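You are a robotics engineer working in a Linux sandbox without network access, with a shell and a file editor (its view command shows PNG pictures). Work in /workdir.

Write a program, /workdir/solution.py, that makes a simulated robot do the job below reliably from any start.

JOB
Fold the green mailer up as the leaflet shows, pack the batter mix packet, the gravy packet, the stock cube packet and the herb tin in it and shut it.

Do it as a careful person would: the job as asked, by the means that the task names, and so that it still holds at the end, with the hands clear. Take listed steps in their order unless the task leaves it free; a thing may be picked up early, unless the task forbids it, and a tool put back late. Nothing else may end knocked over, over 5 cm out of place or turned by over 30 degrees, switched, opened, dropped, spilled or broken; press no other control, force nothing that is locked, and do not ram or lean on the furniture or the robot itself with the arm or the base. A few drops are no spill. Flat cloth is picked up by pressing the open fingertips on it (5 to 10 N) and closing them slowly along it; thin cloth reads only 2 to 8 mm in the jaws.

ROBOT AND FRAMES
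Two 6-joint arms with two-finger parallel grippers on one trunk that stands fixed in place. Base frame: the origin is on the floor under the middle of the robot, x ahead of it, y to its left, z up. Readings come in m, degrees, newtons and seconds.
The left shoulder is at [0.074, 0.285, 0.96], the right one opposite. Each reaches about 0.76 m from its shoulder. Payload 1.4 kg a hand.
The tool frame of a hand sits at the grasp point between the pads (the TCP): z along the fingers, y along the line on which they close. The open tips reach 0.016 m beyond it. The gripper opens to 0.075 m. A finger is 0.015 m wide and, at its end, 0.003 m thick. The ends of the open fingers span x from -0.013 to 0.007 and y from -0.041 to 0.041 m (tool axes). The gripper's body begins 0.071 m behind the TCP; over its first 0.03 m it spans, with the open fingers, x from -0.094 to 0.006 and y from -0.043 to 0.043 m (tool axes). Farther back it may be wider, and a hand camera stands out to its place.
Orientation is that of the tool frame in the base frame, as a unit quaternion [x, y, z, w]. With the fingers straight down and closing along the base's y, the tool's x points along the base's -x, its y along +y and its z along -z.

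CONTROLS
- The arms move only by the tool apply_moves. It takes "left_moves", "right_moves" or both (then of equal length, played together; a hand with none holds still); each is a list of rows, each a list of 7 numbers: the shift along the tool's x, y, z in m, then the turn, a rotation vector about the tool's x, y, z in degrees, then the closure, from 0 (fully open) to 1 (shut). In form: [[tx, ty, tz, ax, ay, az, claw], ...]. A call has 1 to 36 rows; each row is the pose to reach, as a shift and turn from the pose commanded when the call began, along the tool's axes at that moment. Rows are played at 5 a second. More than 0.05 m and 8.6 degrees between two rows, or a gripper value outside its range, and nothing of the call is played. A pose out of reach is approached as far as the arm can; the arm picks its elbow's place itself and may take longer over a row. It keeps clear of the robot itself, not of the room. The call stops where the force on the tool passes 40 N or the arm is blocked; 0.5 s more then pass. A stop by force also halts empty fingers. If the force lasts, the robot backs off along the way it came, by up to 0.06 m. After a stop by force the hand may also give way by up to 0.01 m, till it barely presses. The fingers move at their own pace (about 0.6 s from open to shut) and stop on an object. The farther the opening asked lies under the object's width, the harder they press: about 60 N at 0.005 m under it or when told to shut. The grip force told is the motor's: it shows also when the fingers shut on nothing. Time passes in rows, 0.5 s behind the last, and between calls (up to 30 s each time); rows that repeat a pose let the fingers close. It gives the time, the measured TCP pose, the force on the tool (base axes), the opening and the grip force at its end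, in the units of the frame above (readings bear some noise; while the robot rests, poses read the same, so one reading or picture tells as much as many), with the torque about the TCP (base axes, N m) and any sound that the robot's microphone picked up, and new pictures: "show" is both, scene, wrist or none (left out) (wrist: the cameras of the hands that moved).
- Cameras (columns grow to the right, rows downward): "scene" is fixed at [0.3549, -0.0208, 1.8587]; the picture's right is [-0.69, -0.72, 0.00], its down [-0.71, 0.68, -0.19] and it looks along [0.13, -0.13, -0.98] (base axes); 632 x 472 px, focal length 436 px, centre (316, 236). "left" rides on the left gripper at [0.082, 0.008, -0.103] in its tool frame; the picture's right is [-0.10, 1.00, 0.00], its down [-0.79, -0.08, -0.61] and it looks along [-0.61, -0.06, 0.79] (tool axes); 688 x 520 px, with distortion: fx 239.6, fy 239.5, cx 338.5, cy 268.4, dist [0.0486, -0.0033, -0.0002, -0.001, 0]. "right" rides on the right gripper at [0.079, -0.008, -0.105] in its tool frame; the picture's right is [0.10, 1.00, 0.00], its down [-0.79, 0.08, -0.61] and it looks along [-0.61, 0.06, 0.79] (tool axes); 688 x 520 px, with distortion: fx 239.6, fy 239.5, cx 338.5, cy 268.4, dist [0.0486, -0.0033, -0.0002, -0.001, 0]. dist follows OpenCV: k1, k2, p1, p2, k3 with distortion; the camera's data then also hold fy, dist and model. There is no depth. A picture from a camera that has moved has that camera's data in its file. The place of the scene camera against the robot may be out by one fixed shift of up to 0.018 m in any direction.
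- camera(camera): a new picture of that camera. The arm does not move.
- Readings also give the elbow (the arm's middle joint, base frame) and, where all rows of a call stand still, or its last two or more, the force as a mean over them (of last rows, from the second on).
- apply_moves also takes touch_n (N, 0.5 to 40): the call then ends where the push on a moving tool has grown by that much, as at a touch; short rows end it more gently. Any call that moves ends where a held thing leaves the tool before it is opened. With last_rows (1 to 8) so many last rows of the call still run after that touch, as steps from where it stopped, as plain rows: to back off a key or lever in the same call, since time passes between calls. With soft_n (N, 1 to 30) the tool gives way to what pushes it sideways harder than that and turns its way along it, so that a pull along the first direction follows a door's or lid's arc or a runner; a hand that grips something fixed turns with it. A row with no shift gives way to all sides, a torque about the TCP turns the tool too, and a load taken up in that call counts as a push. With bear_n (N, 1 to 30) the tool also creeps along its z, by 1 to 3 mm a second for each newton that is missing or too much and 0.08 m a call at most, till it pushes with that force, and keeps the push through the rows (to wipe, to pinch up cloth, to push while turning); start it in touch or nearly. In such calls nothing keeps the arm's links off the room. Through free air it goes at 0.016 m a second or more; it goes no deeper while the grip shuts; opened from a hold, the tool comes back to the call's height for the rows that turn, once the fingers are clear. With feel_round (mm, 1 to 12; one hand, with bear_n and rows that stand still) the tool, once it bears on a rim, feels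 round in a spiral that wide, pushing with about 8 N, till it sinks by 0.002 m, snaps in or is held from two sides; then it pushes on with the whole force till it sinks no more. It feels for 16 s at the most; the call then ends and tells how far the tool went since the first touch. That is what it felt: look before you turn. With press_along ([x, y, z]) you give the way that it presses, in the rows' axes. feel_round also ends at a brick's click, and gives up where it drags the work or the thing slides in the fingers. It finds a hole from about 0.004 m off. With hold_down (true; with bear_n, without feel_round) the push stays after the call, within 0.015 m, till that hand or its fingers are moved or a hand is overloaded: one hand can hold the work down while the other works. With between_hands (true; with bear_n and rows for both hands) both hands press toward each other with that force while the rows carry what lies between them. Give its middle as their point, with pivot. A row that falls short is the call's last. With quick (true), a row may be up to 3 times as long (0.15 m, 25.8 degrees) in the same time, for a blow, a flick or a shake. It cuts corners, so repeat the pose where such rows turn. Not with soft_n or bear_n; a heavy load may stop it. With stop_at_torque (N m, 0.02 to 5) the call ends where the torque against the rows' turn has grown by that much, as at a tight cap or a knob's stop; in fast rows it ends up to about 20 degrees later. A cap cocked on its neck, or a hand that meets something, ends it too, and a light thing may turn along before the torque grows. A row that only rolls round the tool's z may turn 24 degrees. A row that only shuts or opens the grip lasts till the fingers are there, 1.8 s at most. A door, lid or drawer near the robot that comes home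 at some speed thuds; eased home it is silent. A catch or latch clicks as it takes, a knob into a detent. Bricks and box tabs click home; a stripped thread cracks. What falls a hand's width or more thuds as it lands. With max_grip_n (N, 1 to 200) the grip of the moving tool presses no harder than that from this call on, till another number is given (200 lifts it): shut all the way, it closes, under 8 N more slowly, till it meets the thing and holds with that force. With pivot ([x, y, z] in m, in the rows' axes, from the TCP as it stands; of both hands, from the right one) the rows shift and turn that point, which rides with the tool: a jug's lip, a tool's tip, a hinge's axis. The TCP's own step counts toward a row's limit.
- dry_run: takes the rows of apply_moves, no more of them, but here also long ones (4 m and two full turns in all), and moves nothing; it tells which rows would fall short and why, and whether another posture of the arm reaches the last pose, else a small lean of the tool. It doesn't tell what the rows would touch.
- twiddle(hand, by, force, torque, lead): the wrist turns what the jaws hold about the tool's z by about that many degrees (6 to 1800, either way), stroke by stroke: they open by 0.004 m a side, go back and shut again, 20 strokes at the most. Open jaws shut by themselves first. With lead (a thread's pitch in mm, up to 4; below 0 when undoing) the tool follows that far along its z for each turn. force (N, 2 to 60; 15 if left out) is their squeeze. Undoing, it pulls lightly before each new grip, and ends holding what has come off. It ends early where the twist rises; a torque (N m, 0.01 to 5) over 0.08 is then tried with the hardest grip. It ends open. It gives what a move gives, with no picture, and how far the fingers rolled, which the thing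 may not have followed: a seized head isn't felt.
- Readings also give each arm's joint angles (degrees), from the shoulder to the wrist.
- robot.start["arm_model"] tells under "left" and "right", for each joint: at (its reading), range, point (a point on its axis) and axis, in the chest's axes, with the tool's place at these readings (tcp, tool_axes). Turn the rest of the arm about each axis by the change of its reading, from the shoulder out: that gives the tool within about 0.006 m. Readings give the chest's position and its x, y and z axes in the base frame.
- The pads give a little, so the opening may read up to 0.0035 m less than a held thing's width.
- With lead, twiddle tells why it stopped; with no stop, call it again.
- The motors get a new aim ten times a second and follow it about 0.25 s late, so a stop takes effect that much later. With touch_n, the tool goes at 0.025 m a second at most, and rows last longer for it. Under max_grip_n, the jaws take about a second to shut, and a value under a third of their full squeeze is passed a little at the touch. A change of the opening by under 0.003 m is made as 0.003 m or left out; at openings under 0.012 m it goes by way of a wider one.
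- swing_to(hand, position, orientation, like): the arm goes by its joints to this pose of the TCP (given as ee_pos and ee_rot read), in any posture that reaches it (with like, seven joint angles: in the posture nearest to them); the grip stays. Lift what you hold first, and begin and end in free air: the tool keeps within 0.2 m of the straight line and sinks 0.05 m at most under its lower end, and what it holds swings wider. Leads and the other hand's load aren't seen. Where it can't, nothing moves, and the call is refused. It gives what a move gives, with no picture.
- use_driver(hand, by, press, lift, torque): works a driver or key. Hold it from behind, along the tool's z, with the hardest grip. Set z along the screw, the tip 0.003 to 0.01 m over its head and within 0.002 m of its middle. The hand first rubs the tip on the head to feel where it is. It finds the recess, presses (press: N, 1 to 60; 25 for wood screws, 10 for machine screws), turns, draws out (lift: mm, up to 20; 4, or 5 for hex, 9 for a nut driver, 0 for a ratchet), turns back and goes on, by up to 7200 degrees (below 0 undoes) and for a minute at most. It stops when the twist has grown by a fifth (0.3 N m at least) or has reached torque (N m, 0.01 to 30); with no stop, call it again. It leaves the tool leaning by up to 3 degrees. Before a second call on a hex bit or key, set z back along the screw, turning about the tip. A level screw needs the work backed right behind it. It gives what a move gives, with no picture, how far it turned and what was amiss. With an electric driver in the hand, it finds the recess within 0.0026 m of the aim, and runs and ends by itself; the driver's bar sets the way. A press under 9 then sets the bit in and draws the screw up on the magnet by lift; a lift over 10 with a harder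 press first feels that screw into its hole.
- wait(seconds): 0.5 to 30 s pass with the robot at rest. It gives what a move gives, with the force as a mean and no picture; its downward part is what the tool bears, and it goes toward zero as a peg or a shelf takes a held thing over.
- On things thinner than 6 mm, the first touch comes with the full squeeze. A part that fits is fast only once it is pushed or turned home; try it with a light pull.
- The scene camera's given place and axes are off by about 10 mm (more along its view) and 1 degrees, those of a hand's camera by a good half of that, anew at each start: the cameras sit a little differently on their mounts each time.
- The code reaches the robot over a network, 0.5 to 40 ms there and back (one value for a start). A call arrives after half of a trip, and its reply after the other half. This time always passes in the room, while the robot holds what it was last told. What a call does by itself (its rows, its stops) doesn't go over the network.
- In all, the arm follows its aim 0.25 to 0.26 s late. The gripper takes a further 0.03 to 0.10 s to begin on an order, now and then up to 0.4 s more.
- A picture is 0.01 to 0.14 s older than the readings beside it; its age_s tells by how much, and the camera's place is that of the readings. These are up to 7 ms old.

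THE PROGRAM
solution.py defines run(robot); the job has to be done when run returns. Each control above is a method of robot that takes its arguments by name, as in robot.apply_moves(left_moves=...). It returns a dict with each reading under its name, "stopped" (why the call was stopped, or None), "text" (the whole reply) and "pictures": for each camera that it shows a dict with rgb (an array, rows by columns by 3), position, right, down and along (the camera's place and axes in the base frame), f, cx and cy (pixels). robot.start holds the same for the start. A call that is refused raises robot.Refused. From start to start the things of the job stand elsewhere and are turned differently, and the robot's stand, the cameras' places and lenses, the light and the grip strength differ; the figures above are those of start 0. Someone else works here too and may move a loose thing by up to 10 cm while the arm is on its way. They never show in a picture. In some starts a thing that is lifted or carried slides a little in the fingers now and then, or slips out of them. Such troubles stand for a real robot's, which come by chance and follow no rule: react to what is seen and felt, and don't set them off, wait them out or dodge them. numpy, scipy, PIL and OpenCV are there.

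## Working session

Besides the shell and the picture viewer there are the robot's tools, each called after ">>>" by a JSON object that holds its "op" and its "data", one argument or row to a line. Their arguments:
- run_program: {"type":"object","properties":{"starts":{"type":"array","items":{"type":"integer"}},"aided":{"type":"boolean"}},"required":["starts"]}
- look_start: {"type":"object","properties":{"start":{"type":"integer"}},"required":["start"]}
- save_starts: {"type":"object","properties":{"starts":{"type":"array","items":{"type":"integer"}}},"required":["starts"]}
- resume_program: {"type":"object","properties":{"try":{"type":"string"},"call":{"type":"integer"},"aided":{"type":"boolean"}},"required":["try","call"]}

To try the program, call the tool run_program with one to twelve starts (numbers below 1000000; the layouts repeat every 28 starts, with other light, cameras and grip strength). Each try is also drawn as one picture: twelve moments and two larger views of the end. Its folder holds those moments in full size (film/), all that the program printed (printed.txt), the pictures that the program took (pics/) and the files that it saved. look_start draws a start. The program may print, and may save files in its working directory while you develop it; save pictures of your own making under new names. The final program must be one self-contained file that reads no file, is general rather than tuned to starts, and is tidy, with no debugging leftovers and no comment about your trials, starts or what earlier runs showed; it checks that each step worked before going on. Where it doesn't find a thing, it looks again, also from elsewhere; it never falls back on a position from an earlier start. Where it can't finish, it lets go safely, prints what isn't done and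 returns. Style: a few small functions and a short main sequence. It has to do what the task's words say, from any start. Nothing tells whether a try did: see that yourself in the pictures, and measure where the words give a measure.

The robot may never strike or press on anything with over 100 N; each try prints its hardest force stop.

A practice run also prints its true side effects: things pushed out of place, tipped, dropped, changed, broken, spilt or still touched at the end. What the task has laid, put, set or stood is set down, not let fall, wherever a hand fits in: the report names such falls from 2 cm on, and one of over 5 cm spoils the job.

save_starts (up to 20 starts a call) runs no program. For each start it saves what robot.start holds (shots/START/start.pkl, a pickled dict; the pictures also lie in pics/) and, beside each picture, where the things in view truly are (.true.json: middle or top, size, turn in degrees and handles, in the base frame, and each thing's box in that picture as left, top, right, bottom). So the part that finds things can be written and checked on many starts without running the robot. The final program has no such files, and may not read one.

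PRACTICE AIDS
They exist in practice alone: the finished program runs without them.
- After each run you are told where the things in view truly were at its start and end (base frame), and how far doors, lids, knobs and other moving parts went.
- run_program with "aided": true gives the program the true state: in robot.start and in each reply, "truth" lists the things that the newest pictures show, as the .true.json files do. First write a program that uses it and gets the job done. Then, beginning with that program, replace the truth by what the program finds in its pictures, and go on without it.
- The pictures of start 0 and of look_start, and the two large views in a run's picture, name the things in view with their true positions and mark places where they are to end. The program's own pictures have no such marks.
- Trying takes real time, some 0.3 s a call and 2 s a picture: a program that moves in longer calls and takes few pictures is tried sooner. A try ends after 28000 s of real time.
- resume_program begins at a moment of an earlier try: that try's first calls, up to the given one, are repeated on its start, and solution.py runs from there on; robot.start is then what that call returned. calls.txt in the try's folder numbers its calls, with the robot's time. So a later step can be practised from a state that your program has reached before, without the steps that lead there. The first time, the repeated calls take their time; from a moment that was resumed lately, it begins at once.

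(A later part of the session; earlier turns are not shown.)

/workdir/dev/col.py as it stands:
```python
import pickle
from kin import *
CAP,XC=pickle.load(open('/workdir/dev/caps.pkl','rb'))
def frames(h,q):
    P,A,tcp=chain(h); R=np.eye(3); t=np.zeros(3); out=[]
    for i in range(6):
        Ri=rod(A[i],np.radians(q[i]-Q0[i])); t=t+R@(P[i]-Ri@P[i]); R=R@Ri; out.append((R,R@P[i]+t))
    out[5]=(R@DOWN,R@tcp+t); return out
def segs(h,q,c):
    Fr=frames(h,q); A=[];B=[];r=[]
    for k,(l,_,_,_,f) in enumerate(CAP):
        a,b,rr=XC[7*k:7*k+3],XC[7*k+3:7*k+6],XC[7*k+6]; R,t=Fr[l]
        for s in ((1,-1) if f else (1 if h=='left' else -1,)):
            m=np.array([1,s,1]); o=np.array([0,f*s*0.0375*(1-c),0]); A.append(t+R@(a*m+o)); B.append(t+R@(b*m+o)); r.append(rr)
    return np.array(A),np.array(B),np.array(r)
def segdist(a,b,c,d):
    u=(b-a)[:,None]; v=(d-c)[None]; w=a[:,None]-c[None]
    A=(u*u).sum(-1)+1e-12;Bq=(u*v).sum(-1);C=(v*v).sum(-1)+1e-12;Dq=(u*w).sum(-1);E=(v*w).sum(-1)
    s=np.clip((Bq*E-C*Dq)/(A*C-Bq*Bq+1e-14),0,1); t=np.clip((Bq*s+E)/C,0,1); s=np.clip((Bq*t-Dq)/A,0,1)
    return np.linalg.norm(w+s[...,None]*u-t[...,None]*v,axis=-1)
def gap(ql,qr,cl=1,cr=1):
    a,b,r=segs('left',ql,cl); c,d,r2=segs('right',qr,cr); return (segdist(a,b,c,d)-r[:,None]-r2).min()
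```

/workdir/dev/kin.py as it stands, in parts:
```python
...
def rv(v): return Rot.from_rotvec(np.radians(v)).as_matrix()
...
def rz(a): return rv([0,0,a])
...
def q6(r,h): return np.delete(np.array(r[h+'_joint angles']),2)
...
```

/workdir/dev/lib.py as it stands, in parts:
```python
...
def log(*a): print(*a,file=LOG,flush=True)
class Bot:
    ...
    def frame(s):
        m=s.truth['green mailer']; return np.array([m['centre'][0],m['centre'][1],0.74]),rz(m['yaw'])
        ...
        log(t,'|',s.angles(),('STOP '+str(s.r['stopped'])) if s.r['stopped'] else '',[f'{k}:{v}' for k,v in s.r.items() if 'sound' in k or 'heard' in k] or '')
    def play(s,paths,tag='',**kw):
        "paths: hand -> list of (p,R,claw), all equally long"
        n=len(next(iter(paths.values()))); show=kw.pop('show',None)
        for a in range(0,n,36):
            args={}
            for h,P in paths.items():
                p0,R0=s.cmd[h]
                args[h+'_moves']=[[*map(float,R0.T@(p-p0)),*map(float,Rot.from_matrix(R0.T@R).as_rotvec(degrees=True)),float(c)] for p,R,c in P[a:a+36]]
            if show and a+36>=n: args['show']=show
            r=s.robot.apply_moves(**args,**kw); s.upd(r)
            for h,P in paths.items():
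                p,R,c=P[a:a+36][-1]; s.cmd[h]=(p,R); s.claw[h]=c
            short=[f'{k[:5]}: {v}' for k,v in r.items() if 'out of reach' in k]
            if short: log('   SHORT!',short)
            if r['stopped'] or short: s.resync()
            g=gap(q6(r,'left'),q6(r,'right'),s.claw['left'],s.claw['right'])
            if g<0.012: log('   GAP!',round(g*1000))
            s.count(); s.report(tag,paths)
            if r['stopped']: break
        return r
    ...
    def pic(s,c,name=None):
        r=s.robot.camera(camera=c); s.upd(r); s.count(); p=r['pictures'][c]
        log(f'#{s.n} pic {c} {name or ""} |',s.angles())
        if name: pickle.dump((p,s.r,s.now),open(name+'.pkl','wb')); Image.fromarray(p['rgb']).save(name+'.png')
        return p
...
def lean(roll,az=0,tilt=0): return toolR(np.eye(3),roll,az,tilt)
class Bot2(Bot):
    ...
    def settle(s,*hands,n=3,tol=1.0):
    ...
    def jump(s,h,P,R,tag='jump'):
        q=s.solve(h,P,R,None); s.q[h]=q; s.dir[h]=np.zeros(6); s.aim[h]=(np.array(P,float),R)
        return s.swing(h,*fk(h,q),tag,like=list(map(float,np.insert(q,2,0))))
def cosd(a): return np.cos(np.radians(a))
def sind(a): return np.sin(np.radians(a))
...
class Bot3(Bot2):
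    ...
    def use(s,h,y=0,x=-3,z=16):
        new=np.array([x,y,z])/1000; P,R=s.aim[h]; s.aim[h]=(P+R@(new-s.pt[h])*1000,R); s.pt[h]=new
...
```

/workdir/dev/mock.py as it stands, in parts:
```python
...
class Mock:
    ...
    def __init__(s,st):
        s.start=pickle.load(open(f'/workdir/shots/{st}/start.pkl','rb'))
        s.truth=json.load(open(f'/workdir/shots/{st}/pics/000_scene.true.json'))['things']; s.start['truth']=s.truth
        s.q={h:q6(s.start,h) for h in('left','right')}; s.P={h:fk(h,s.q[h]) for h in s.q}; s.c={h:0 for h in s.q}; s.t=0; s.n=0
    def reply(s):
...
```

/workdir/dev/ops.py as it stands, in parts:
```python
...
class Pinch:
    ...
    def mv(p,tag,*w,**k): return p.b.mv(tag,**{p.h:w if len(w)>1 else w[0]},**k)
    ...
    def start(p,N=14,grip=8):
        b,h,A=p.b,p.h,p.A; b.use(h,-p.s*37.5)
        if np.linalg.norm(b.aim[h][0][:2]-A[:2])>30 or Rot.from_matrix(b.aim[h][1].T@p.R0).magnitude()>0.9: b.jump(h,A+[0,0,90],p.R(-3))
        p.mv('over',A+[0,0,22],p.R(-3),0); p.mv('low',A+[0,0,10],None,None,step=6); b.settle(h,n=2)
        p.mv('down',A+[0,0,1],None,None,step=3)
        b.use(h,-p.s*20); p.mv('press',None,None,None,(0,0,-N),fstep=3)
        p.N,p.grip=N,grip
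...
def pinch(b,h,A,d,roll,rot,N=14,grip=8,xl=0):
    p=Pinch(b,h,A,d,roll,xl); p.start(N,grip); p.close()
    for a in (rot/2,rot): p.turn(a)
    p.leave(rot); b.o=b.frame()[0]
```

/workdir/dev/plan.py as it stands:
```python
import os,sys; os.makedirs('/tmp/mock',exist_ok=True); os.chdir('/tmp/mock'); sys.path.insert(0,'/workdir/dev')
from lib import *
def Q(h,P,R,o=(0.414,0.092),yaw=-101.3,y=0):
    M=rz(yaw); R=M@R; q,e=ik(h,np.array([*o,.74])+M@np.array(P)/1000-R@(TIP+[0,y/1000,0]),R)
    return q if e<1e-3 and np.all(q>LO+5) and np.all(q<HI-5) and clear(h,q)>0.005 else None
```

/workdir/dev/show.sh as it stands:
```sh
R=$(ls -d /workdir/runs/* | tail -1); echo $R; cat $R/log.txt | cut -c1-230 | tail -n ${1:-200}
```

```bash
cd /workdir; ls runs | tail -3; cat dev/ops.py; cat > /tmp/a.py <<'E'
import sys; sys.path.insert(0,'/workdir/dev')
from plan import *
def hd(a): return np.array([cosd(a),sind(a),0])
def maxrot(h,A,d,roll,xl,**k):
    s=1 if abs((roll+90-d+180)%360-180)<1 else -1
    ax=np.cross(hd(d),[0,0,1]); R0=rv(hd(d)*xl)@lean(roll)
    for a in range(-5,70,5):
        if Q(h,(*A,2),rv(ax*a)@R0,y=-s*37.5,**k) is None: return a-5
    return 65
for o in ((.36,.163),(.355,.1),(.355,.25),(.415,.1),(.415,.25)):
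    k=dict(o=o,yaw=-90); print(o)
    for name,h,A,d,roll in(('R','left',(171,0),0,90),('Rr','right',(171,0),0,90),('W','left',(-86,205),180,90),('F','left',(-40,-61),-90,0),('F','left',(60,-61),-90,0),('Fr','right',(60,-61),-90,180)):
        print('  ',name,A,[(xl,maxrot(h,A,d,roll,xl,**k)) for xl in(-30,-20,-10,0,10,20,30)])
E
python3 /tmp/a.py
```

```text
033_start21
034_start21
035_start21
from lib import *
def hd(a): return np.array([cosd(a),sind(a),0])
class Pinch:
    def __init__(p,b,h,A,d,roll,xl=0):
        p.b,p.h,p.d=b,h,d; p.s=1 if abs((roll+90-d+180)%360-180)<1 else -1
        p.ax=np.cross(hd(d),[0,0,1]); p.R0=rv(hd(d)*xl)@lean(roll); p.A=np.array([*A,2.0])
    def R(p,a): return rv(p.ax*a)@p.R0
    def mv(p,tag,*w,**k): return p.b.mv(tag,**{p.h:w if len(w)>1 else w[0]},**k)
    def gap(p): return p.b.r[p.h+'_finger_gap']*1000
    def start(p,N=14,grip=8):
        b,h,A=p.b,p.h,p.A; b.use(h,-p.s*37.5)
        if np.linalg.norm(b.aim[h][0][:2]-A[:2])>30 or Rot.from_matrix(b.aim[h][1].T@p.R0).magnitude()>0.9: b.jump(h,A+[0,0,90],p.R(-3))
        p.mv('over',A+[0,0,22],p.R(-3),0); p.mv('low',A+[0,0,10],None,None,step=6); b.settle(h,n=2)
        p.mv('down',A+[0,0,1],None,None,step=3)
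        b.use(h,-p.s*20); p.mv('press',None,None,None,(0,0,-N),fstep=3)
        p.N,p.grip=N,grip
    def close(p):
        b,h=p.b,p.h
        b.play({h:[(*b.cmd[h],1)]*6},'close',max_grip_n=p.grip); p.anchor()
        p.mv('lat',None,None,None,-hd(p.d)*p.grip*.35-[0,0,p.N],hold=0)
    def squeeze(p):
        b,h=p.b,p.h; W=[]
        for g in np.linspace(65,5,13):
            W.append((p.A+hd(p.d)*g/2+[0,0,1],p.R(0),1-(g-5)/75))
        b.use(h,0); p.mv('squeeze',W,max_grip_n=p.grip,hold=3)
    def anchor(p):
        b,h=p.b,p.h; b.pt[h]=np.array([-3,-p.s*p.gap()/2,16])/1000; b.aim[h]=(p.A,b.aim[h][1])
    def turn(p,a): p.mv(f'rot{a}',None,p.R(a),1,turn=3)
    def leave(p,a=0):
        b,h=p.b,p.h; b.play({h:[(*b.cmd[h],0)]*3},'open')
        p.mv('unload',None,None,None,(0,0,0),fstep=5,hold=0)
        p.mv('up',b.aim[h][0]+[0,0,30]+hd(p.d)*10,p.R(a*.6),None,hold=0); p.mv('up',b.aim[h][0]+[0,0,50],p.R(0),None)

def pinch(b,h,A,d,roll,rot,N=14,grip=8,xl=0):
    p=Pinch(b,h,A,d,roll,xl); p.start(N,grip); p.close()
    for a in (rot/2,rot): p.turn(a)
    p.leave(rot); b.o=b.frame()[0]
(0.36, 0.163)
   R (171, 0) [(-30, -10), (-20, -10), (-10, 65), (0, 65), (10, 65), (20, 65), (30, 65)]
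   Rr (171, 0) [(-30, -10), (-20, 5), (-10, 15), (0, 25), (10, 35), (20, 40), (30, 45)]
   W (-86, 205) [(-30, 65), (-20, 65), (-10, 40), (0, -10), (10, -10), (20, -10), (30, -10)]
   F (-40, -61) [(-30, 40), (-20, 45), (-10, 45), (0, 45), (10, 50), (20, 50), (30, 50)]
   F (60, -61) [(-30, 25), (-20, 30), (-10, 40), (0, 40), (10, 45), (20, 50), (30, 55)]
   Fr (60, -61) [(-30, 55), (-20, 40), (-10, 30), (0, 15), (10, 0), (20, -10), (30, -10)]
(0.355, 0.1)
   R (171, 0) [(-30, -10), (-20, -10), (-10, -10), (0, -10), (10, 65), (20, 65), (30, 65)]
   Rr (171, 0) [(-30, 0), (-20, 15), (-10, 30), (0, 35), (10, 45), (20, 50), (30, 55)]
   W (-86, 205) [(-30, 65), (-20, 50), (-10, 25), (0, -10), (10, -10), (20, -10), (30, -10)]
   F (-40, -61) [(-30, 30), (-20, 35), (-10, 40), (0, 45), (10, 50), (20, 50), (30, 55)]
   F (60, -61) [(-30, 10), (-20, 25), (-10, 30), (0, 40), (10, 45), (20, 50), (30, 55)]
   Fr (60, -61) [(-30, 55), (-20, 50), (-10, 40), (0, 30), (10, 20), (20, 5), (30, -10)]
(0.355, 0.25)
   R (171, 0) [(-30, -10), (-20, 65), (-10, 65), (0, 65), (10, 65), (20, 65), (30, 60)]
   Rr (171, 0) [(-30, -10), (-20, -5), (-10, 5), (0, 10), (10, 20), (20, 25), (30, 30)]
   W (-86, 205) [(-30, 65), (-20, 65), (-10, 65), (0, -10), (10, -10), (20, -10), (30, -10)]
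   F (-40, -61) [(-30, 50), (-20, 50), (-10, 50), (0, 50), (10, 50), (20, 50), (30, 50)]
   F (60, -61) [(-30, 40), (-20, 40), (-10, 45), (0, 45), (10, 50), (20, 50), (30, 55)]
   Fr (60, -61) [(-30, 40), (-20, 25), (-10, 5), (0, -10), (10, -10), (20, -10), (30, -10)]
(0.415, 0.1)
   R (171, 0) [(-30, -10), (-20, -10), (-10, -10), (0, -10), (10, -10), (20, 65), (30, 65)]
   Rr (171, 0) [(-30, -10), (-20, 0), (-10, 15), (0, 30), (10, 40), (20, 50), (30, 55)]
   W (-86, 205) [(-30, 55), (-20, 20), (-10, -10), (0, -10), (10, -10), (20, -10), (30, -10)]
   F (-40, -61) [(-30, 25), (-20, 30), (-10, 35), (0, 35), (10, 40), (20, 40), (30, 45)]
   F (60, -61) [(-30, 5), (-20, 15), (-10, 25), (0, 30), (10, 35), (20, 40), (30, 45)]
   Fr (60, -61) [(-30, 45), (-20, 35), (-10, 30), (0, 20), (10, 10), (20, -5), (30, -10)]
(0.415, 0.25)
   R (171, 0) [(-30, -10), (-20, -10), (-10, 65), (0, 65), (10, 65), (20, 65), (30, 65)]
   Rr (171, 0) [(-30, -10), (-20, -10), (-10, -10), (0, 0), (10, 10), (20, 20), (30, 25)]
   W (-86, 205) [(-30, 65), (-20, 65), (-10, -10), (0, -10), (10, -10), (20, -10), (30, -10)]
   F (-40, -61) [(-30, 40), (-20, 40), (-10, 40), (0, 40), (10, 40), (20, 40), (30, 40)]
   F (60, -61) [(-30, 30), (-20, 35), (-10, 35), (0, 40), (10, 40), (20, 40), (30, 45)]
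   Fr (60, -61) [(-30, 25), (-20, 10), (-10, -10), (0, -10), (10, -10), (20, -10), (30, -10)]
```

```bash
cd /workdir; cat > dev/boxm.py <<'E'
import numpy as np, cv2
from kin import *
def mirror(P): return [(-x,y) for x,y in P[::-1]]
def sym(P): return P+mirror(P)
EAR=[(105,69),(162,69),(166,73),(166,113.5),(141,126),(105,128.5)]
WING=[(96.5,133),(112,139),(125,149),(140,167),(152.3,188),(152.3,234),(96.5,254)]
# name: parent, hinge point, direction from hinge into the panel, outline
PAN={'base':(None,None,None,sym([(108,-66.5),(108,66.5)])),
 'F':('base',(0,-66.5),(0,-1),sym([(0,-120.5),(7.4,-123.6),(10.5,-131),(105,-131),(105,-66.5)])),
 'B':('base',(0,66.5),(0,1),sym([(105,66.5),(105,131)])),
 'Lid':('B',(0,131),(0,1),sym([(96.5,131),(96.5,260.7)])),
 'Tuck':('Lid',(0,260.7),(0,1),sym([(92,260.7),(92,299),(89,309),(82,316),(72,319)]))}
for s,n in((1,'R'),(-1,'L')):
    m=lambda P:[(s*x,y) for x,y in (P if s>0 else P[::-1])]
    PAN[n+'Fe']=('F',(s*105,0),(s,0),m([(x,-y) for x,y in EAR[::-1]]))
    PAN[n+'Be']=('B',(s*105,0),(s,0),m(EAR))
    PAN[n+'W']=('Lid',(s*96.5,0),(s,0),m(WING))
    PAN[n+'O']=('base',(s*108,0),(s,0),m([(108,-67.3),(173.3,-67.3),(173.3,67.3),(108,67.3)]))
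    PAN[n+'T']=(n+'O',(s*173.3,0),(s,0),m([(173.3,-63),(180,-63),(180,63),(173.3,63)]))
    PAN[n+'I']=(n+'T',(s*180,0),(s,0),m([(180,-63),(243,-60),(243,60),(180,63)]))
def place(ang):
    "panel -> (R,t): flat coordinates (z=0 at mid-plane) to mailer frame"
    T={}
    for n,(par,h,d,_) in PAN.items():
        if par is None: T[n]=(np.eye(3),np.array([0,0,1.5])); continue
        R0,t0=T[par]; h=np.array([*h,0.]); Rh=rv(np.cross([*d,0],[0,0,1])*ang.get(n,0)); T[n]=(R0@Rh,t0+R0@(h-Rh@h))
    return T
def poly_dist(P,xy):
    P=np.array(P,float); A=P; Bq=np.roll(P,-1,0); d=Bq-A; w=xy[:,None]-A[None]
    t=np.clip((w*d).sum(-1)/((d*d).sum(-1)+1e-9),0,1); e=np.linalg.norm(w-t[...,None]*d,axis=-1).min(1)
    ins=(((A[:,1]>xy[:,None,1])!=(Bq[:,1]>xy[:,None,1]))&(xy[:,None,0]<A[:,0]+d[:,0]*w[...,1]/(d[:,1]+1e-12))).sum(1)%2==1
    return np.where(ins,0,e)
def card_dist(pts,rad,ang):
    out={}
    for n,(R,t) in place(ang).items():
        L=(pts-t)@R; out[n]=np.hypot(poly_dist(PAN[n][3],L[:,:2]),L[:,2])-1.5-rad
    return out
def cloud(g):
    "gripper spheres in the tool frame (mm): points, radii, part (0 finger, 1 rest)"
    P=[]
    for z in np.arange(16,-72,-4.):
        x0=np.interp(z,[-71,-54,-16,16],[-70,-58,-30,-8]); x1=np.interp(z,[-54,-16,16],[6,5,2]); th=np.interp(z,[-54,-16,16],[21,6,1.5])
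        for x in np.linspace(x0,x1,int((x1-x0)/6)+2):
            for s in(1,-1): P+=[(x,s*g/2,z,0,0),(x,s*(g/2+th),z,0,0)]
    for z in(-71,-81,-91,-101):
        for x in np.linspace(-94,6,18):
            for y in np.linspace(-43,43,15):
                if z==-71 or abs(y)==43 or x in(-94,6): P.append((x,y,z,0,1))
    for z in np.arange(-110,-200,-15): P.append((-44,0,z,36,1))
    P+=[(82,0,-110,25,1),(55,0,-105,15,1),(30,0,-100,15,1),(-44,0,-205,48,1)]
    P=np.array(P,float); return P[:,:3],P[:,3],P[:,4]
CL={}
def clearance(tip,R,ang,g=0,pt=(-3,0,16),skip=12):
    "smallest distances (finger beyond skip mm from the tip, rest) with the panel's name"
    if g not in CL: CL[g]=cloud(g)
    P,r,part=CL[g]; W=np.array(tip)+(P-pt)@R.T; D=card_dist(W,r,ang); D['table']=W[:,2]-r; res=[]
    for m in((part==0)&(P[:,2]<16-skip),part==1):
        k=min(D,key=lambda n:D[n][m].min()); res.append((k,int(round(D[k][m].min()))))
    return res
E
cat > /tmp/a.py <<'E'
import sys; sys.path.insert(0,'/workdir/dev')
from plan import *; from boxm import *
res=[]
for tip in((75,-15,3),(80,-35,3)):
  for az in(180,160,140,120):
    for tilt in(35,45,52):
      for roll in(60,90,120,150,180,210,240):
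        R=lean(roll,az,tilt)
        if any(Q('right',tip,R,o=o,yaw=-90) is None for o in((.355,.1),(.36,.163),(.355,.25),(.415,.1),(.415,.25))): continue
        best=None
        for B in range(100,160,5):
            c=clearance(tip,R,dict(B=B,F=19,RI=22,LW=22),skip=30)
            if min(c[0][1],c[1][1])<8: break
            best=B
        if best: res.append((best,tip,az,tilt,roll,c))
for r in sorted(res,reverse=True)[:14]: print(r)
E
python3 /tmp/a.py
```

```text
(130, (80, -35, 3), 120, 45, 180, [('base', 16), ('Tuck', 4)])
(130, (80, -35, 3), 120, 35, 210, [('F', 21), ('RW', 0)])
(125, (80, -35, 3), 160, 45, 240, [('RO', 17), ('RW', 6)])
(125, (80, -35, 3), 140, 35, 210, [('base', 21), ('RW', 4)])
(125, (80, -35, 3), 120, 35, 180, [('base', 21), ('Tuck', 5)])
(125, (75, -15, 3), 140, 45, 210, [('base', 17), ('RW', 4)])
(125, (75, -15, 3), 120, 45, 180, [('base', 16), ('Lid', 7)])
(125, (75, -15, 3), 120, 35, 210, [('base', 23), ('RW', 0)])
(120, (80, -35, 3), 160, 35, 240, [('base', 22), ('RW', 5)])
(120, (80, -35, 3), 160, 35, 210, [('base', 21), ('RW', 3)])
(120, (80, -35, 3), 140, 35, 180, [('base', 20), ('Lid', 3)])
(120, (80, -35, 3), 120, 45, 150, [('base', 16), ('Lid', 2)])
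(120, (80, -35, 3), 120, 45, 90, [('base', 16), ('RW', -1)])
(120, (75, -15, 3), 160, 45, 240, [('base', 17), ('RW', 3)])
```

```bash
cd /workdir; cat >> dev/ops.py <<'E'
def reframe(b,o=None,yaw=None):
    o0,M0=b.o,b.M
    b.o=b.frame()[0] if o is None else np.array([*o,.74]); b.M=b.frame()[1] if yaw is None else rz(yaw)
    for h,(P,R) in b.aim.items(): b.aim[h]=(b.M.T@(o0+M0@P/1000-b.o)*1000,b.M.T@M0@R); b.F[h]=b.M.T@M0@b.F[h]
def goto(b,h,P,R,claw=None,tag='goto'):
    if np.linalg.norm(b.aim[h][0]-P)>150 or Rot.from_matrix(b.aim[h][1].T@R).magnitude()>0.9: b.jump(h,P,R)
    b.mv(tag,**{h:(P,R,claw)},hold=1 if claw in(None,b.claw[h]) else 3)
def hold(b,h,P,R,N=16):
    b.use(h,0); P=np.array([*P,3.]); goto(b,h,P+[0,0,100],R,1)
    b.mv('over',**{h:(P+[0,0,12],None,None)}); b.mv('hold',step=4,fstep=4,**{h:[(P,None,None),(P,None,None,(0,0,-N))]})
def release(b,h,d=(0,0,90)):
    b.mv('release',fstep=6,**{h:[(None,None,None,(0,0,0)),(b.aim[h][0]+[0,0,12],None,None),(b.aim[h][0]+d,None,None)]})
E
cat > solution.py <<'E'
import sys; sys.path.insert(0,'/workdir/dev')
from ops import *
def run(robot):
    b=Bot3(robot,'/workdir/runs/035_start21/st/44.pkl'); h='left'
    reframe(b,(.3605,.163),-90.3)
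    b.mv(left=(None,None,0),hold=2)
    pinch(b,h,(171,0),0,90,50,xl=15)
    pinch(b,h,(-86,208),180,90,50,xl=-20)
    pinch(b,h,(-40,-61),-90,0,42,N=17,grip=11,xl=12)
    hold(b,'right',(80,-35),lean(195,120,38))
    b.use(h,0); R=lean(100,25,55)
    goto(b,h,(-175,195,100),R,1); b.mv(left=((-175,195,12),None,None)); b.mv(step=4,left=((-170,197,5),None,None)); b.settle(h,n=2)
    b.mv('under',step=6,left=((-132,208,5),None,None))
    def arc(a): return ((np.interp(a,[5,30],[-132,-112]),66.5+140*cosd(a),3+140*sind(a)),lean(np.interp(a,[30,120],[100,80]),np.interp(a,[30,120],[25,0]),np.interp(a,[90,150],[55,40])),None)
    for a0,a1 in((5,20),(25,45),(50,80),(85,105),(110,118)):
        b.mv(f'arc{a1}',step=10,left=[arc(a) for a in np.linspace(a0,a1,(a1-a0)//5+1)])
    b.pic('scene','s')
    release(b,'right',(60,-70,70))
    for a0,a1 in((120,135),(140,150)):
        b.mv(f'arc{a1}',step=10,left=[arc(a) for a in np.linspace(a0,a1,(a1-a0)//5+1)])
    b.mv('back',step=15,left=[arc(a) for a in range(145,60,-10)])
    b.mv('out',left=(b.aim[h][0]+[-80,0,40],None,None))
    b.pic('scene','s2')
E
sed -i "s/s.truth=json.load/s.truth=json.load/" dev/mock.py
python3 - <<'E'
s=open('/workdir/dev/mock.py').read()
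s=s.replace("s.q={h:q6(s.start,h)","""
        if len(sys.argv)>2:
            s.start.update(pickle.load(open(sys.argv[2],'rb'))); s.truth=s.start['truth']
        s.q={h:q6(s.start,h)""").replace("\n        \n","\n")
open('/workdir/dev/mock.py','w').write(s)
E
python3 dev/mock.py 21 /workdir/runs/035_start21/st/r44.pkl; grep '!' /tmp/mock/log.txt
```

```text
ROW TOO LONG 10 left
ROW TOO LONG 40 left
mock done 69 calls 98 s
   GAP! -1
   GAP! -16
   PLATFORM! right [ 92. -49.  27.] 0.01
   PLATFORM! right [104. -63.  38.] -0.003
   PLATFORM! right [116. -77.  50.] -0.014
   PLATFORM! right [128. -91.  61.] -0.028
   PLATFORM! right [ 140. -105.   73.] -0.04
   PLATFORM! right [ 140. -105.   73.] -0.04
   IK! left [-192.  126.  170.] 0.0012 [-26.  59.  45.  93.  35. -30.]
   IK! left [-192.  126.  170.] 0.0012 [-26.  59.  45.  93.  35. -30.]
```

```bash
cd /workdir; python3 - <<'E'
s=open('dev/lib.py').read()
s=s.replace('''        n=len(next(iter(paths.values()))); show''','''        paths=s.fill(paths); n=len(next(iter(paths.values()))); show''')
s=s.replace('''    def play(s,paths,tag='',**kw):''','''    def fill(s,paths):
        out={h:[] for h in paths}; cur={h:s.cmd[h] for h in paths}
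        for rows in zip(*paths.values()):
            d={h:Rot.from_matrix(cur[h][1].T@r[1]).as_rotvec(degrees=True) for h,r in zip(paths,rows)}
            n=int(1+max(max(np.linalg.norm(r[0]-cur[h][0])/.045,np.linalg.norm(d[h])/8) for h,r in zip(paths,rows)))
            for h,r in zip(paths,rows):
                out[h]+=[(cur[h][0]+k/n*(r[0]-cur[h][0]),cur[h][1]@rv(d[h]*k/n),r[2]) for k in range(1,n+1)]; cur[h]=r[:2]
        return out
    def play(s,paths,tag='',**kw):''')
open('dev/lib.py','w').write(s)
s=open('solution.py').read()
s=s.replace("    b.mv(left=(None,None,0),hold=2)\n","    b.mv(left=(None,None,0),hold=2); b.jump('right',(560,-60,220),lean(90))\n")
s=s.replace("(60,-70,70)","(110,0,40)").replace("[-80,0,40]","[-70,-10,30]")
open('solution.py','w').write(s)
E
python3 dev/mock.py 21 /workdir/runs/035_start21/st/r44.pkl; grep '!' /tmp/mock/log.txt
```

```text
mock done 70 calls 99 s
   GAP! -1
   GAP! -16
```

>>> {"op": "resume_program", "data": {
  "try": "035_start21",
  "call": 44,
  "aided": true
}}

```text
start 21: the program crashed; ended at 160 s after 48 calls; force stops 0; side effects: none; picture: runs/036_start21/film.png
truly, at the start (base frame, m): green mailer middle [0.414, 0.092, 0.741], turned -101.0 degrees; batter mix packet middle [0.533, -0.244, 0.755], turned -33.0 degrees; green mailer inside top [0.418, 0.091, 0.743], turned -101.0 degrees; gravy packet middle [0.489, -0.304, 0.754], turned -38.0 degrees; stock cube packet middle [0.445, -0.363, 0.753], turned -34.0 degrees; herb tin middle [0.401, -0.423, 0.754], turned -39.0 degrees; green mailer right front ear middle [0.291, -0.021, 0.741], turned to -0.0 degrees (shut 90.0, open 0.0); green mailer front wall middle [0.317, 0.112, 0.741], turned to 0.0 degrees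 (shut 90.0, open 0.0); green mailer right outer wall middle [0.386, -0.046, 0.741], turned to 0.0 degrees (shut 90.0, open 0.0); green mailer right wall top middle [0.378, -0.081, 0.741], turned to 0.0 degrees (shut 90.0, open 0.0); green mailer right inner wall middle [0.371, -0.116, 0.741], turned to 0.0 degrees (shut 90.0, open 0.0); green mailer right back ear middle [0.483, -0.06, 0.741], turned to 0.0 degrees (shut 90.0, open 0.0); small steel tray middle [0.469, -0.331, 0.746], turned -36.0 degrees; green mailer left front ear middle [0.345, 0.243, 0.741], turned to -0.0 degrees (shut 90.0, open 0.0); green mailer back wall middle [0.511, 0.072, 0.741], turned to -0.0 degrees (shut 90.0, open 0.0); green mailer left outer wall middle [0.442, 0.23, 0.741], turned to 0.0 degrees (shut 90.0, open 0.0)
truly, at the end (base frame, m): green mailer middle [0.357, 0.159, 0.742], turned -90.0 degrees; batter mix packet middle [0.533, -0.244, 0.755], turned -33.0 degrees; green mailer inside top [0.361, 0.159, 0.743], turned -90.0 degrees; gravy packet middle [0.489, -0.304, 0.754], turned -38.0 degrees; stock cube packet middle [0.445, -0.363, 0.753], turned -34.0 degrees; herb tin middle [0.401, -0.423, 0.754], turned -39.0 degrees; green mailer front wall middle [0.26, 0.158, 0.752], turned to 19.2 degrees (shut 90.0, open 0.0); green mailer left front ear middle [0.26, 0.293, 0.752], turned to 0.0 degrees (shut 90.0, open 0.0); green mailer left outer wall middle [0.356, 0.3, 0.742], turned to 0.2 degrees (shut 90.0, open 0.0); green mailer right front ear middle [0.263, 0.023, 0.752], turned to 0.2 degrees (shut 90.0, open 0.0); green mailer left wall top middle [0.356, 0.336, 0.742], turned to 1.2 degrees (shut 90.0, open 0.0); green mailer left inner wall middle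 [0.356, 0.353, 0.771], turned to 62.5 degrees (shut 90.0, open 0.0); green mailer back wall middle [0.457, 0.16, 0.742], turned to 0.0 degrees (shut 90.0, open 0.0); green mailer right outer wall middle [0.359, 0.018, 0.742], turned to 0.1 degrees (shut 90.0, open 0.0); green mailer left back ear middle [0.454, 0.295, 0.742], turned to 0.1 degrees (shut 90.0, open 0.0); green mailer right wall top middle [0.359, -0.018, 0.742], turned to -0.6 degrees (shut 90.0, open 0.0)
truly, parts that move: green mailer right front ear turns from 90 (shut) to 0 (open) degrees: -0 at the start, -0 to 0.2 on the way, 0.2 at the end; green mailer front wall turns from 90 (shut) to 0 (open) degrees: 0 at the start, 0 to 44.7 on the way, 19.2 at the end; green mailer right outer wall turns from 90 (shut) to 0 (open) degrees: 0 at the start, -0.1 to 0.3 on the way, 0.1 at the end; green mailer right wall top turns from 90 (shut) to 0 (open) degrees: 0 at the start, -0.6 to 2.8 on the way, -0.6 at the end; green mailer right inner wall turns from 90 (shut) to 0 (open) degrees: 0 at the start, 0 to 54.5 on the way, 21.8 at the end; green mailer right back ear turns from 90 (shut) to 0 (open) degrees: 0 at the start, 0 to 0.3 on the way, 0.3 at the end; green mailer left front ear turns from 90 (shut) to 0 (open) degrees: -0 at the start, -0 to -0 on the way, 0 at the end; green mailer back wall turns from 90 (shut) to 0 (open) degrees: -0 at the start, -0.1 to 0.1 on the way, 0 at the end
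Traceback (most recent call last):
  File "solution.py", line 10, in run
    hold(b,'right',(80,-35),lean(195,120,38))
    ~~~~^^^^^^^^^^^^^^^^^^^^^^^^^^^^^^^^^^^^^
  File "/workdir/dev/ops.py", line 46, in hold
    b.use(h,0); P=np.array([*P,3.]); goto(b,h,P+[0,0,100],R,1)
                                     ~~~~^^^^^^^^^^^^^^^^^^^^^
  File "/workdir/dev/ops.py", line 43, in goto
    if np.linalg.norm(b.aim[h][0]-P)>150 or Rot.from_matrix(b.aim[h][1].T@R).magnitude()>0.9: b.jump(h,P,R)
                                                                                              ~~~~~~^^^^^^^
  File "/workdir/dev/lib.py", line 172, in jump
    return s.swing(h,*fk(h,q),tag,like=list(map(float,np.insert(q,2,0))))
           ~~~~~~~^^^^^^^^^^^^^^^^^^^^^^^^^^^^^^^^^^^^^^^^^^^^^^^^^^^^^^^
  File "/workdir/dev/lib.py", line 81, in swing
    r=s.robot.swing_to(hand=h,position=list(map(float,p)),orientation=list(map(float,Rot.from_matrix(R).as_quat())),**kw); s.upd(r)
Refused: it found no way there; nothing moved
```

```bash
cd /workdir; dev/show.sh | grep -v 'jump\|over\|low\|settle\|unload\|open\|lat ' | sed 's/LO=0.. //; s/LT=1.. LI=62..//'
```

```text
/workdir/runs/036_start21
#45  | l(-180 -2.8 112.9) e(0 -1 0) r(0 0 0) F(0 0 -1) g75 | M(0 -0 2 y0 t0)   
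#52 down | l(173 -3.9 9.7) e(2 -4 7) r(0 0 0) F(0 -2 5) g75 | M(0 -0 2 y0 t0) RW=0.3 RFe=0.2 RBe=0.3 RO=0.3  
#53 press | l(190 -5.1 6.5) e(2 -5 4) r(-1 -1 0) F(-5 -3 21) g75 | M(0 -0 2 y0 t0) RW=0.3 RFe=0.2 RBe=0.3  
#54 close | l(191 -4.6 6.4) e(2 -5 4) r(-1 -1 0) F(-1 -2 20) g63 | M(5 -1 2 y0 t0) RW=0.3 RFe=0.2 RBe=0.3  
#56 rot25.0 | l(174 -5.9 7.8) e(3 -6 6) r(-1 0 0) F(4 -1 17) g61 | M(5 -1 2 y0 t0) RW=0.3 RFe=0.2 RBe=0.3 RT=2.8 RI=25.6  
#57 rot50 | l(175 -8.3 6.3) e(4 -8 4) r(-2 -2 -1) F(1 -2 19) g58 | M(5 -1 2 y0 t0) RW=0.3 RFe=0.2 RBe=0.3 RT=0.3 RI=54.5  
#60 up | l(188 5.1 33.3) e(7 5 1) r(1 -2 -1) F(0 0 0) g75 | M(4 -0 1 y0 t0) RW=0.3 RFe=0.2 RBe=0.3 RT=-0.6 RI=21.8  
#61 up | l(180 -1.3 80.6) e(-1 -1 -1) r(0 0 0) F(-2 -1 1) g75 | M(4 -0 1 y0 t0) RW=0.3 RFe=0.2 RBe=0.3 RT=-0.6 RI=21.8  
#67 down | l(-87 210.3 6.3) e(-1 2 3) r(1 0 0) F(-1 -1 1) g75 | M(0 0 1 y0 t0) RW=0.3 RBe=0.3   
#68 press | l(-106 207.5 2.7) e(-2 -1 1) r(0 1 0) F(1 -2 18) g75 | M(0 0 2 y0 t0) RW=0.3 RBe=0.3   
#69 close | l(-105 208.0 2.7) e(-1 0 1) r(0 1 0) F(-1 -2 18) g60 | M(-2 2 2 y1 t0) RW=0.3 RBe=0.3   
#71 rot25.0 | l(-91 209.4 3.2) e(-5 1 1) r(0 1 -1) F(-4 -3 17) g57 | M(-2 2 2 y1 t0) LW=30.6 RW=0.3 RBe=0.3   
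#72 rot50 | l(-91 213.1 0.4) e(-5 5 -2) r(0 0 -1) F(-6 0 16) g51 | M(-2 1 2 y1 t0) LW=53.1 RW=0.3 RBe=0.3   
#75 up | l(-101 207.6 32.6) e(-5 0 1) r(0 1 1) F(1 4 0) g75 | M(1 -3 2 y1 t0) LW=22.5 RW=0.3 RBe=0.3   
#76 up | l(-100 207.4 76.8) e(-4 -1 -5) r(0 0 0) F(1 2 -1) g75 | M(1 -3 2 y1 t0) LW=22.5 RW=0.3   
#82 down | l(-39 -59.6 6.6) e(1 1 4) r(0 0 0) F(-1 -2 11) g75 | M(0 0 2 y1 t0) RFe=0.2 LT=1.3 RT=-0.6 LI=62.6  
#83 press | l(-41 -78.8 4.3) e(-1 0 2) r(0 0 0) F(0 -4 28) g75 | M(0 0 2 y1 t0) RFe=0.2 LT=1.3 RT=-0.6 LI=62.6  
#84 close | l(-41 -78.4 3.4) e(-1 0 1) r(0 0 0) F(-1 -4 27) g72 | M(0 0 2 y1 t0) RFe=0.2 LT=1.3 RT=-0.6 LI=62.6  
#86 rot21.0 | l(-39 -57.2 7.8) e(1 4 6) r(1 0 0) F(2 -7 27) g71 | M(0 0 1 y1 t0) F=27.3 RFe=0.2 LT=1.3 RT=-0.6 LI=62.6  
#87 rot42 | l(-38 -56.8 6.6) e(2 4 5) r(0 0 0) F(1 -3 20) g61 | M(-0 4 2 y0 t0) F=44.7 RFe=0.2 LT=1.2 RT=-0.6 LI=62.6  
#90 up | l(-41 -76.3 33.2) e(-1 -5 1) r(-1 0 0) F(0 1 0) g75 | M(-1 -0 2 y0 t0) F=19.2 RFe=0.2 LT=1.2 RT=-0.6 LI=62.5  
#91 up | l(-40 -70.9 84.0) e(0 0 2) r(0 0 0) F(0 2 1) g75 | M(-1 -0 2 y0 t0) F=19.2 RFe=0.2 LT=1.2 RT=-0.6 LI=62.5  
```

```bash
cd /workdir; cat >> dev/ops.py <<'E'
def guard(f):
    def run(robot):
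        try: f(robot)
        except Exception as e:
            import traceback; log('EXC',repr(e),[(x.name,x.lineno) for x in traceback.extract_tb(e.__traceback__)][1:4])
    return run
E
cat > dev/sh2.sh <<'E'
R=$(ls -d /workdir/runs/* | tail -1); echo $R; grep -v ' jump \| over \| low \| settle \| unload \| lat ' $R/log.txt | sed -E 's/ [A-Za-z]+=-?[01](\.[0-9])?\b( |$)/ /g; s/ [A-Za-z]+=-?[01](\.[0-9])?\b( |$)/ /g; s/ [A-Za-z]+=-?[01](\.[0-9])?\b( |$)/ /g; s/ r\([-0-9 ]*\) F/ F/g' | cut -c1-260 | tail -n ${1:-200}
E
chmod +x dev/sh2.sh
cat > solution.py <<'E'
import sys; sys.path.insert(0,'/workdir/dev')
from ops import *
@guard
def run(robot):
    b=Bot3(robot,'/workdir/runs/036_start21/st/91.pkl'); h='left'
    b.use(h,0); R=lean(100,25,55)
    b.mv(left=((-60,-20,160),None,1))
    goto(b,h,(-175,195,100),R,1)
    hold(b,'right',(80,-35),lean(195,120,38))
    b.mv(left=((-175,195,12),None,None)); b.mv(step=4,left=((-170,197,5),None,None)); b.settle(h,n=2)
    b.mv('under',step=6,left=((-132,208,5),None,None))
    def arc(a): return ((np.interp(a,[5,30],[-132,-112]),66.5+140*cosd(a),3+140*sind(a)),lean(np.interp(a,[30,120],[100,80]),np.interp(a,[30,120],[25,0]),np.interp(a,[90,150],[55,40])),None)
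    for a0,a1 in((5,20),(25,45),(50,80),(85,105),(110,118)):
        b.mv(f'arc{a1}',step=10,left=[arc(a) for a in np.linspace(a0,a1,(a1-a0)//5+1)])
    b.pic('scene','s')
    release(b,'right',(110,0,40))
    for a0,a1 in((120,135),(140,150)):
        b.mv(f'arc{a1}',step=10,left=[arc(a) for a in np.linspace(a0,a1,(a1-a0)//5+1)])
    b.mv('back',step=15,left=[arc(a) for a in range(145,60,-10)])
    b.mv('out',left=(b.aim[h][0]+[-70,-10,30],None,None))
    b.pic('scene','s2')
E
python3 dev/mock.py 21 /workdir/runs/036_start21/st/r91.pkl; grep '!\|EXC' /tmp/mock/log.txt
```

```text
mock done 24 calls 39 s
```

>>> {"op": "resume_program", "data": {
  "try": "036_start21",
  "call": 91,
  "aided": true
}}

```text
start 21: the program ran to its end; ended at 202 s after 24 calls; force stops 0; side effects: kit box right side is still touched; picture: runs/037_start21/film.png
truly, at the start (base frame, m): green mailer middle [0.414, 0.092, 0.741], turned -101.0 degrees; batter mix packet middle [0.533, -0.244, 0.755], turned -33.0 degrees; green mailer inside top [0.418, 0.091, 0.743], turned -101.0 degrees; gravy packet middle [0.489, -0.304, 0.754], turned -38.0 degrees; stock cube packet middle [0.445, -0.363, 0.753], turned -34.0 degrees; herb tin middle [0.401, -0.423, 0.754], turned -39.0 degrees; green mailer right front ear middle [0.291, -0.021, 0.741], turned to -0.0 degrees (shut 90.0, open 0.0); green mailer front wall middle [0.317, 0.112, 0.741], turned to 0.0 degrees (shut 90.0, open 0.0); green mailer right outer wall middle [0.386, -0.046, 0.741], turned to 0.0 degrees (shut 90.0, open 0.0); green mailer right wall top middle [0.378, -0.081, 0.741], turned to 0.0 degrees (shut 90.0, open 0.0); green mailer right inner wall middle [0.371, -0.116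, 0.741], turned to 0.0 degrees (shut 90.0, open 0.0); green mailer right back ear middle [0.483, -0.06, 0.741], turned to 0.0 degrees (shut 90.0, open 0.0); small steel tray middle [0.469, -0.331, 0.746], turned -36.0 degrees; green mailer left front ear middle [0.345, 0.243, 0.741], turned to -0.0 degrees (shut 90.0, open 0.0); green mailer back wall middle [0.511, 0.072, 0.741], turned to -0.0 degrees (shut 90.0, open 0.0); green mailer left outer wall middle [0.442, 0.23, 0.741], turned to 0.0 degrees (shut 90.0, open 0.0)
truly, at the end (base frame, m): green mailer middle [0.329, 0.043, 0.742], turned -77.0 degrees; batter mix packet middle [0.533, -0.244, 0.755], turned -33.0 degrees; green mailer inside top [0.333, 0.044, 0.743], turned -77.0 degrees; gravy packet middle [0.489, -0.304, 0.754], turned -38.0 degrees; stock cube packet middle [0.445, -0.363, 0.753], turned -34.0 degrees; herb tin middle [0.401, -0.423, 0.754], turned -39.0 degrees; green mailer right front ear middle [0.266, -0.11, 0.752], turned to 0.9 degrees (shut 90.0, open 0.0); green mailer right outer wall middle [0.361, -0.094, 0.742], turned to 0.0 degrees (shut 90.0, open 0.0); green mailer right wall top middle [0.369, -0.129, 0.742], turned to -0.5 degrees (shut 90.0, open 0.0); green mailer front wall middle [0.235, 0.021, 0.752], turned to 19.0 degrees (shut 90.0, open 0.0); green mailer right inner wall middle [0.376, -0.161, 0.753], turned to 21.8 degrees (shut 90.0, open 0.0); green mailer right back ear middle [0.455, -0.066, 0.742], turned to 0.8 degrees (shut 90.0, open 0.0); green mailer back wall middle [0.426, 0.065, 0.742], turned to -0.0 degrees (shut 90.0, open 0.0); green mailer left lid wing middle [0.495, 0.204, 0.752], turned to 24.6 degrees (shut 90.0, open 0.0); green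 mailer left back ear middle [0.394, 0.197, 0.742], turned to 0.6 degrees (shut 90.0, open 0.0); green mailer left front ear middle [0.205, 0.153, 0.752], turned to -0.3 degrees (shut 90.0, open 0.0)
truly, parts that move: green mailer right front ear turns from 90 (shut) to 0 (open) degrees: -0 at the start, -0 to 1 on the way, 0.9 at the end; green mailer front wall turns from 90 (shut) to 0 (open) degrees: 0 at the start, 0 to 44.7 on the way, 19 at the end; green mailer right outer wall turns from 90 (shut) to 0 (open) degrees: 0 at the start, -0.1 to 0.5 on the way, 0 at the end; green mailer right wall top turns from 90 (shut) to 0 (open) degrees: 0 at the start, -0.6 to 2.8 on the way, -0.5 at the end; green mailer right inner wall turns from 90 (shut) to 0 (open) degrees: 0 at the start, 0 to 54.5 on the way, 21.8 at the end; green mailer right back ear turns from 90 (shut) to 0 (open) degrees: 0 at the start, 0 to 0.9 on the way, 0.8 at the end; green mailer left front ear turns from 90 (shut) to 0 (open) degrees: -0 at the start, -0.3 to -0 on the way, -0.3 at the end; green mailer back wall turns from 90 (shut) to 0 (open) degrees: -0 at the start, -0.1 to 6.5 on the way, -0 at the end
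```

```bash
cd /workdir; dev/sh2.sh
```

```text
/workdir/runs/037_start21
#92  | l(-59 -21.3 160.6) e(1 -1 1) F(0 -2 0) g50 | M(-1 -0 2 y0 t0) F=19.2 LW=22.4 LI=62.5  
#94 goto | l(-179 192.2 101.6) e(-4 -3 2) F(1 -1 -1) g17 | M(-1 -0 2 y0 t0) LW=22.4 LI=62.5  
#96 goto | r(74 -37.6 112.4) e(-6 -3 9) F(0 0 2) g0 | M(-1 -0 2 y0 t0) F=19.2 LW=22.4 LI=62.5 RI=21.8  
   SHORT! ["right: row 7 (row 7: the arm would meet the robot's body; short by 0.014 m and 3.0 degrees)"]
#98 hold | r(79 -41.8 2.5) e(0 0 0) F(1 -3 19) g0 | M(-2 2 1 y1 t0) F=19.2 LW=22.4 LI=62.5 RI=21.8  
#99  | l(-169 191.6 2.1) e(6 -3 -10) F(0 -2 1) g0 | M(-2 2 1 y1 t0) F=19.2 LW=22.4 RI=21.8  
#100  | l(-168 195.9 2.1) e(2 -1 -3) F(-1 -2 2) g0 | M(-2 2 1 y1 t0) F=19.2 LW=22.4 RI=21.8  
#103 under | l(-132 208.7 2.7) e(0 1 -2) F(-3 1 -1) g0 | M(-2 2 1 y1 t0) F=19.2 LW=23.4 RI=21.8  
#104 arc20 | l(-119 200.3 40.1) e(1 2 -11) F(-2 3 -3) g0 | M(-2 3 2 y0 t0) F=19.2 B=6.5 Lid=2.3 LW=46.8 RI=21.8  
#105 arc45 | l(-111 166.9 97.0) e(1 1 -5) F(-1 1 -1) g0 | M(-1 5 1 y0 t0) F=19 LW=24.6 RI=21.9  
#106 arc80 | l(-108 94.2 139.1) e(4 3 -2) F(-1 2 0) g0 | M(-1 5 1 y0 t0) F=19 LI=62 RI=21.9  
#107 arc105 | l(-107 28.9 136.3) e(5 -1 -2) F(-1 3 0) g0 | M(-1 5 1 y0 t0) F=19 LI=62 RI=21.9  
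#108 arc118 | l(-108 1.5 123.6) e(4 1 -3) F(-1 3 0) g0 | M(-1 5 1 y0 t0) F=19 LI=62 RI=21.9  
#109 pic scene s | F=19 LI=62 RI=21.9
#110 release | r(226 -59.3 6.0) e(37 -18 -37) F(-1 0 0) g0 | M(115 -27 2 y13 t0) F=19 LI=61.7 RI=21.8  
#111 arc135 | l(-108 -30.9 101.2) e(4 2 -1) F(-2 1 -1) g0 | M(115 -27 2 y13 t0) F=19 LI=61.7 RI=21.8  
#112 arc150 | l(-107 -53.3 72.2) e(5 1 -1) F(-2 2 0) g0 | M(115 -27 2 y13 t0) F=19 LI=61.7 RI=21.8  
#113 back | l(-110 126.9 125.4) e(2 1 -4) F(1 -3 0) g0 | M(115 -27 2 y13 t0) F=19 LW=24.6 LI=61.7 RI=21.8  
#114 out | l(-180 116.6 157.0) e(2 1 -3) F(3 -1 0) g0 | M(115 -27 2 y13 t0) F=19 LW=24.6 RI=21.8  
#115 pic scene s2 | F=19 LW=24.6 RI=21.8
```

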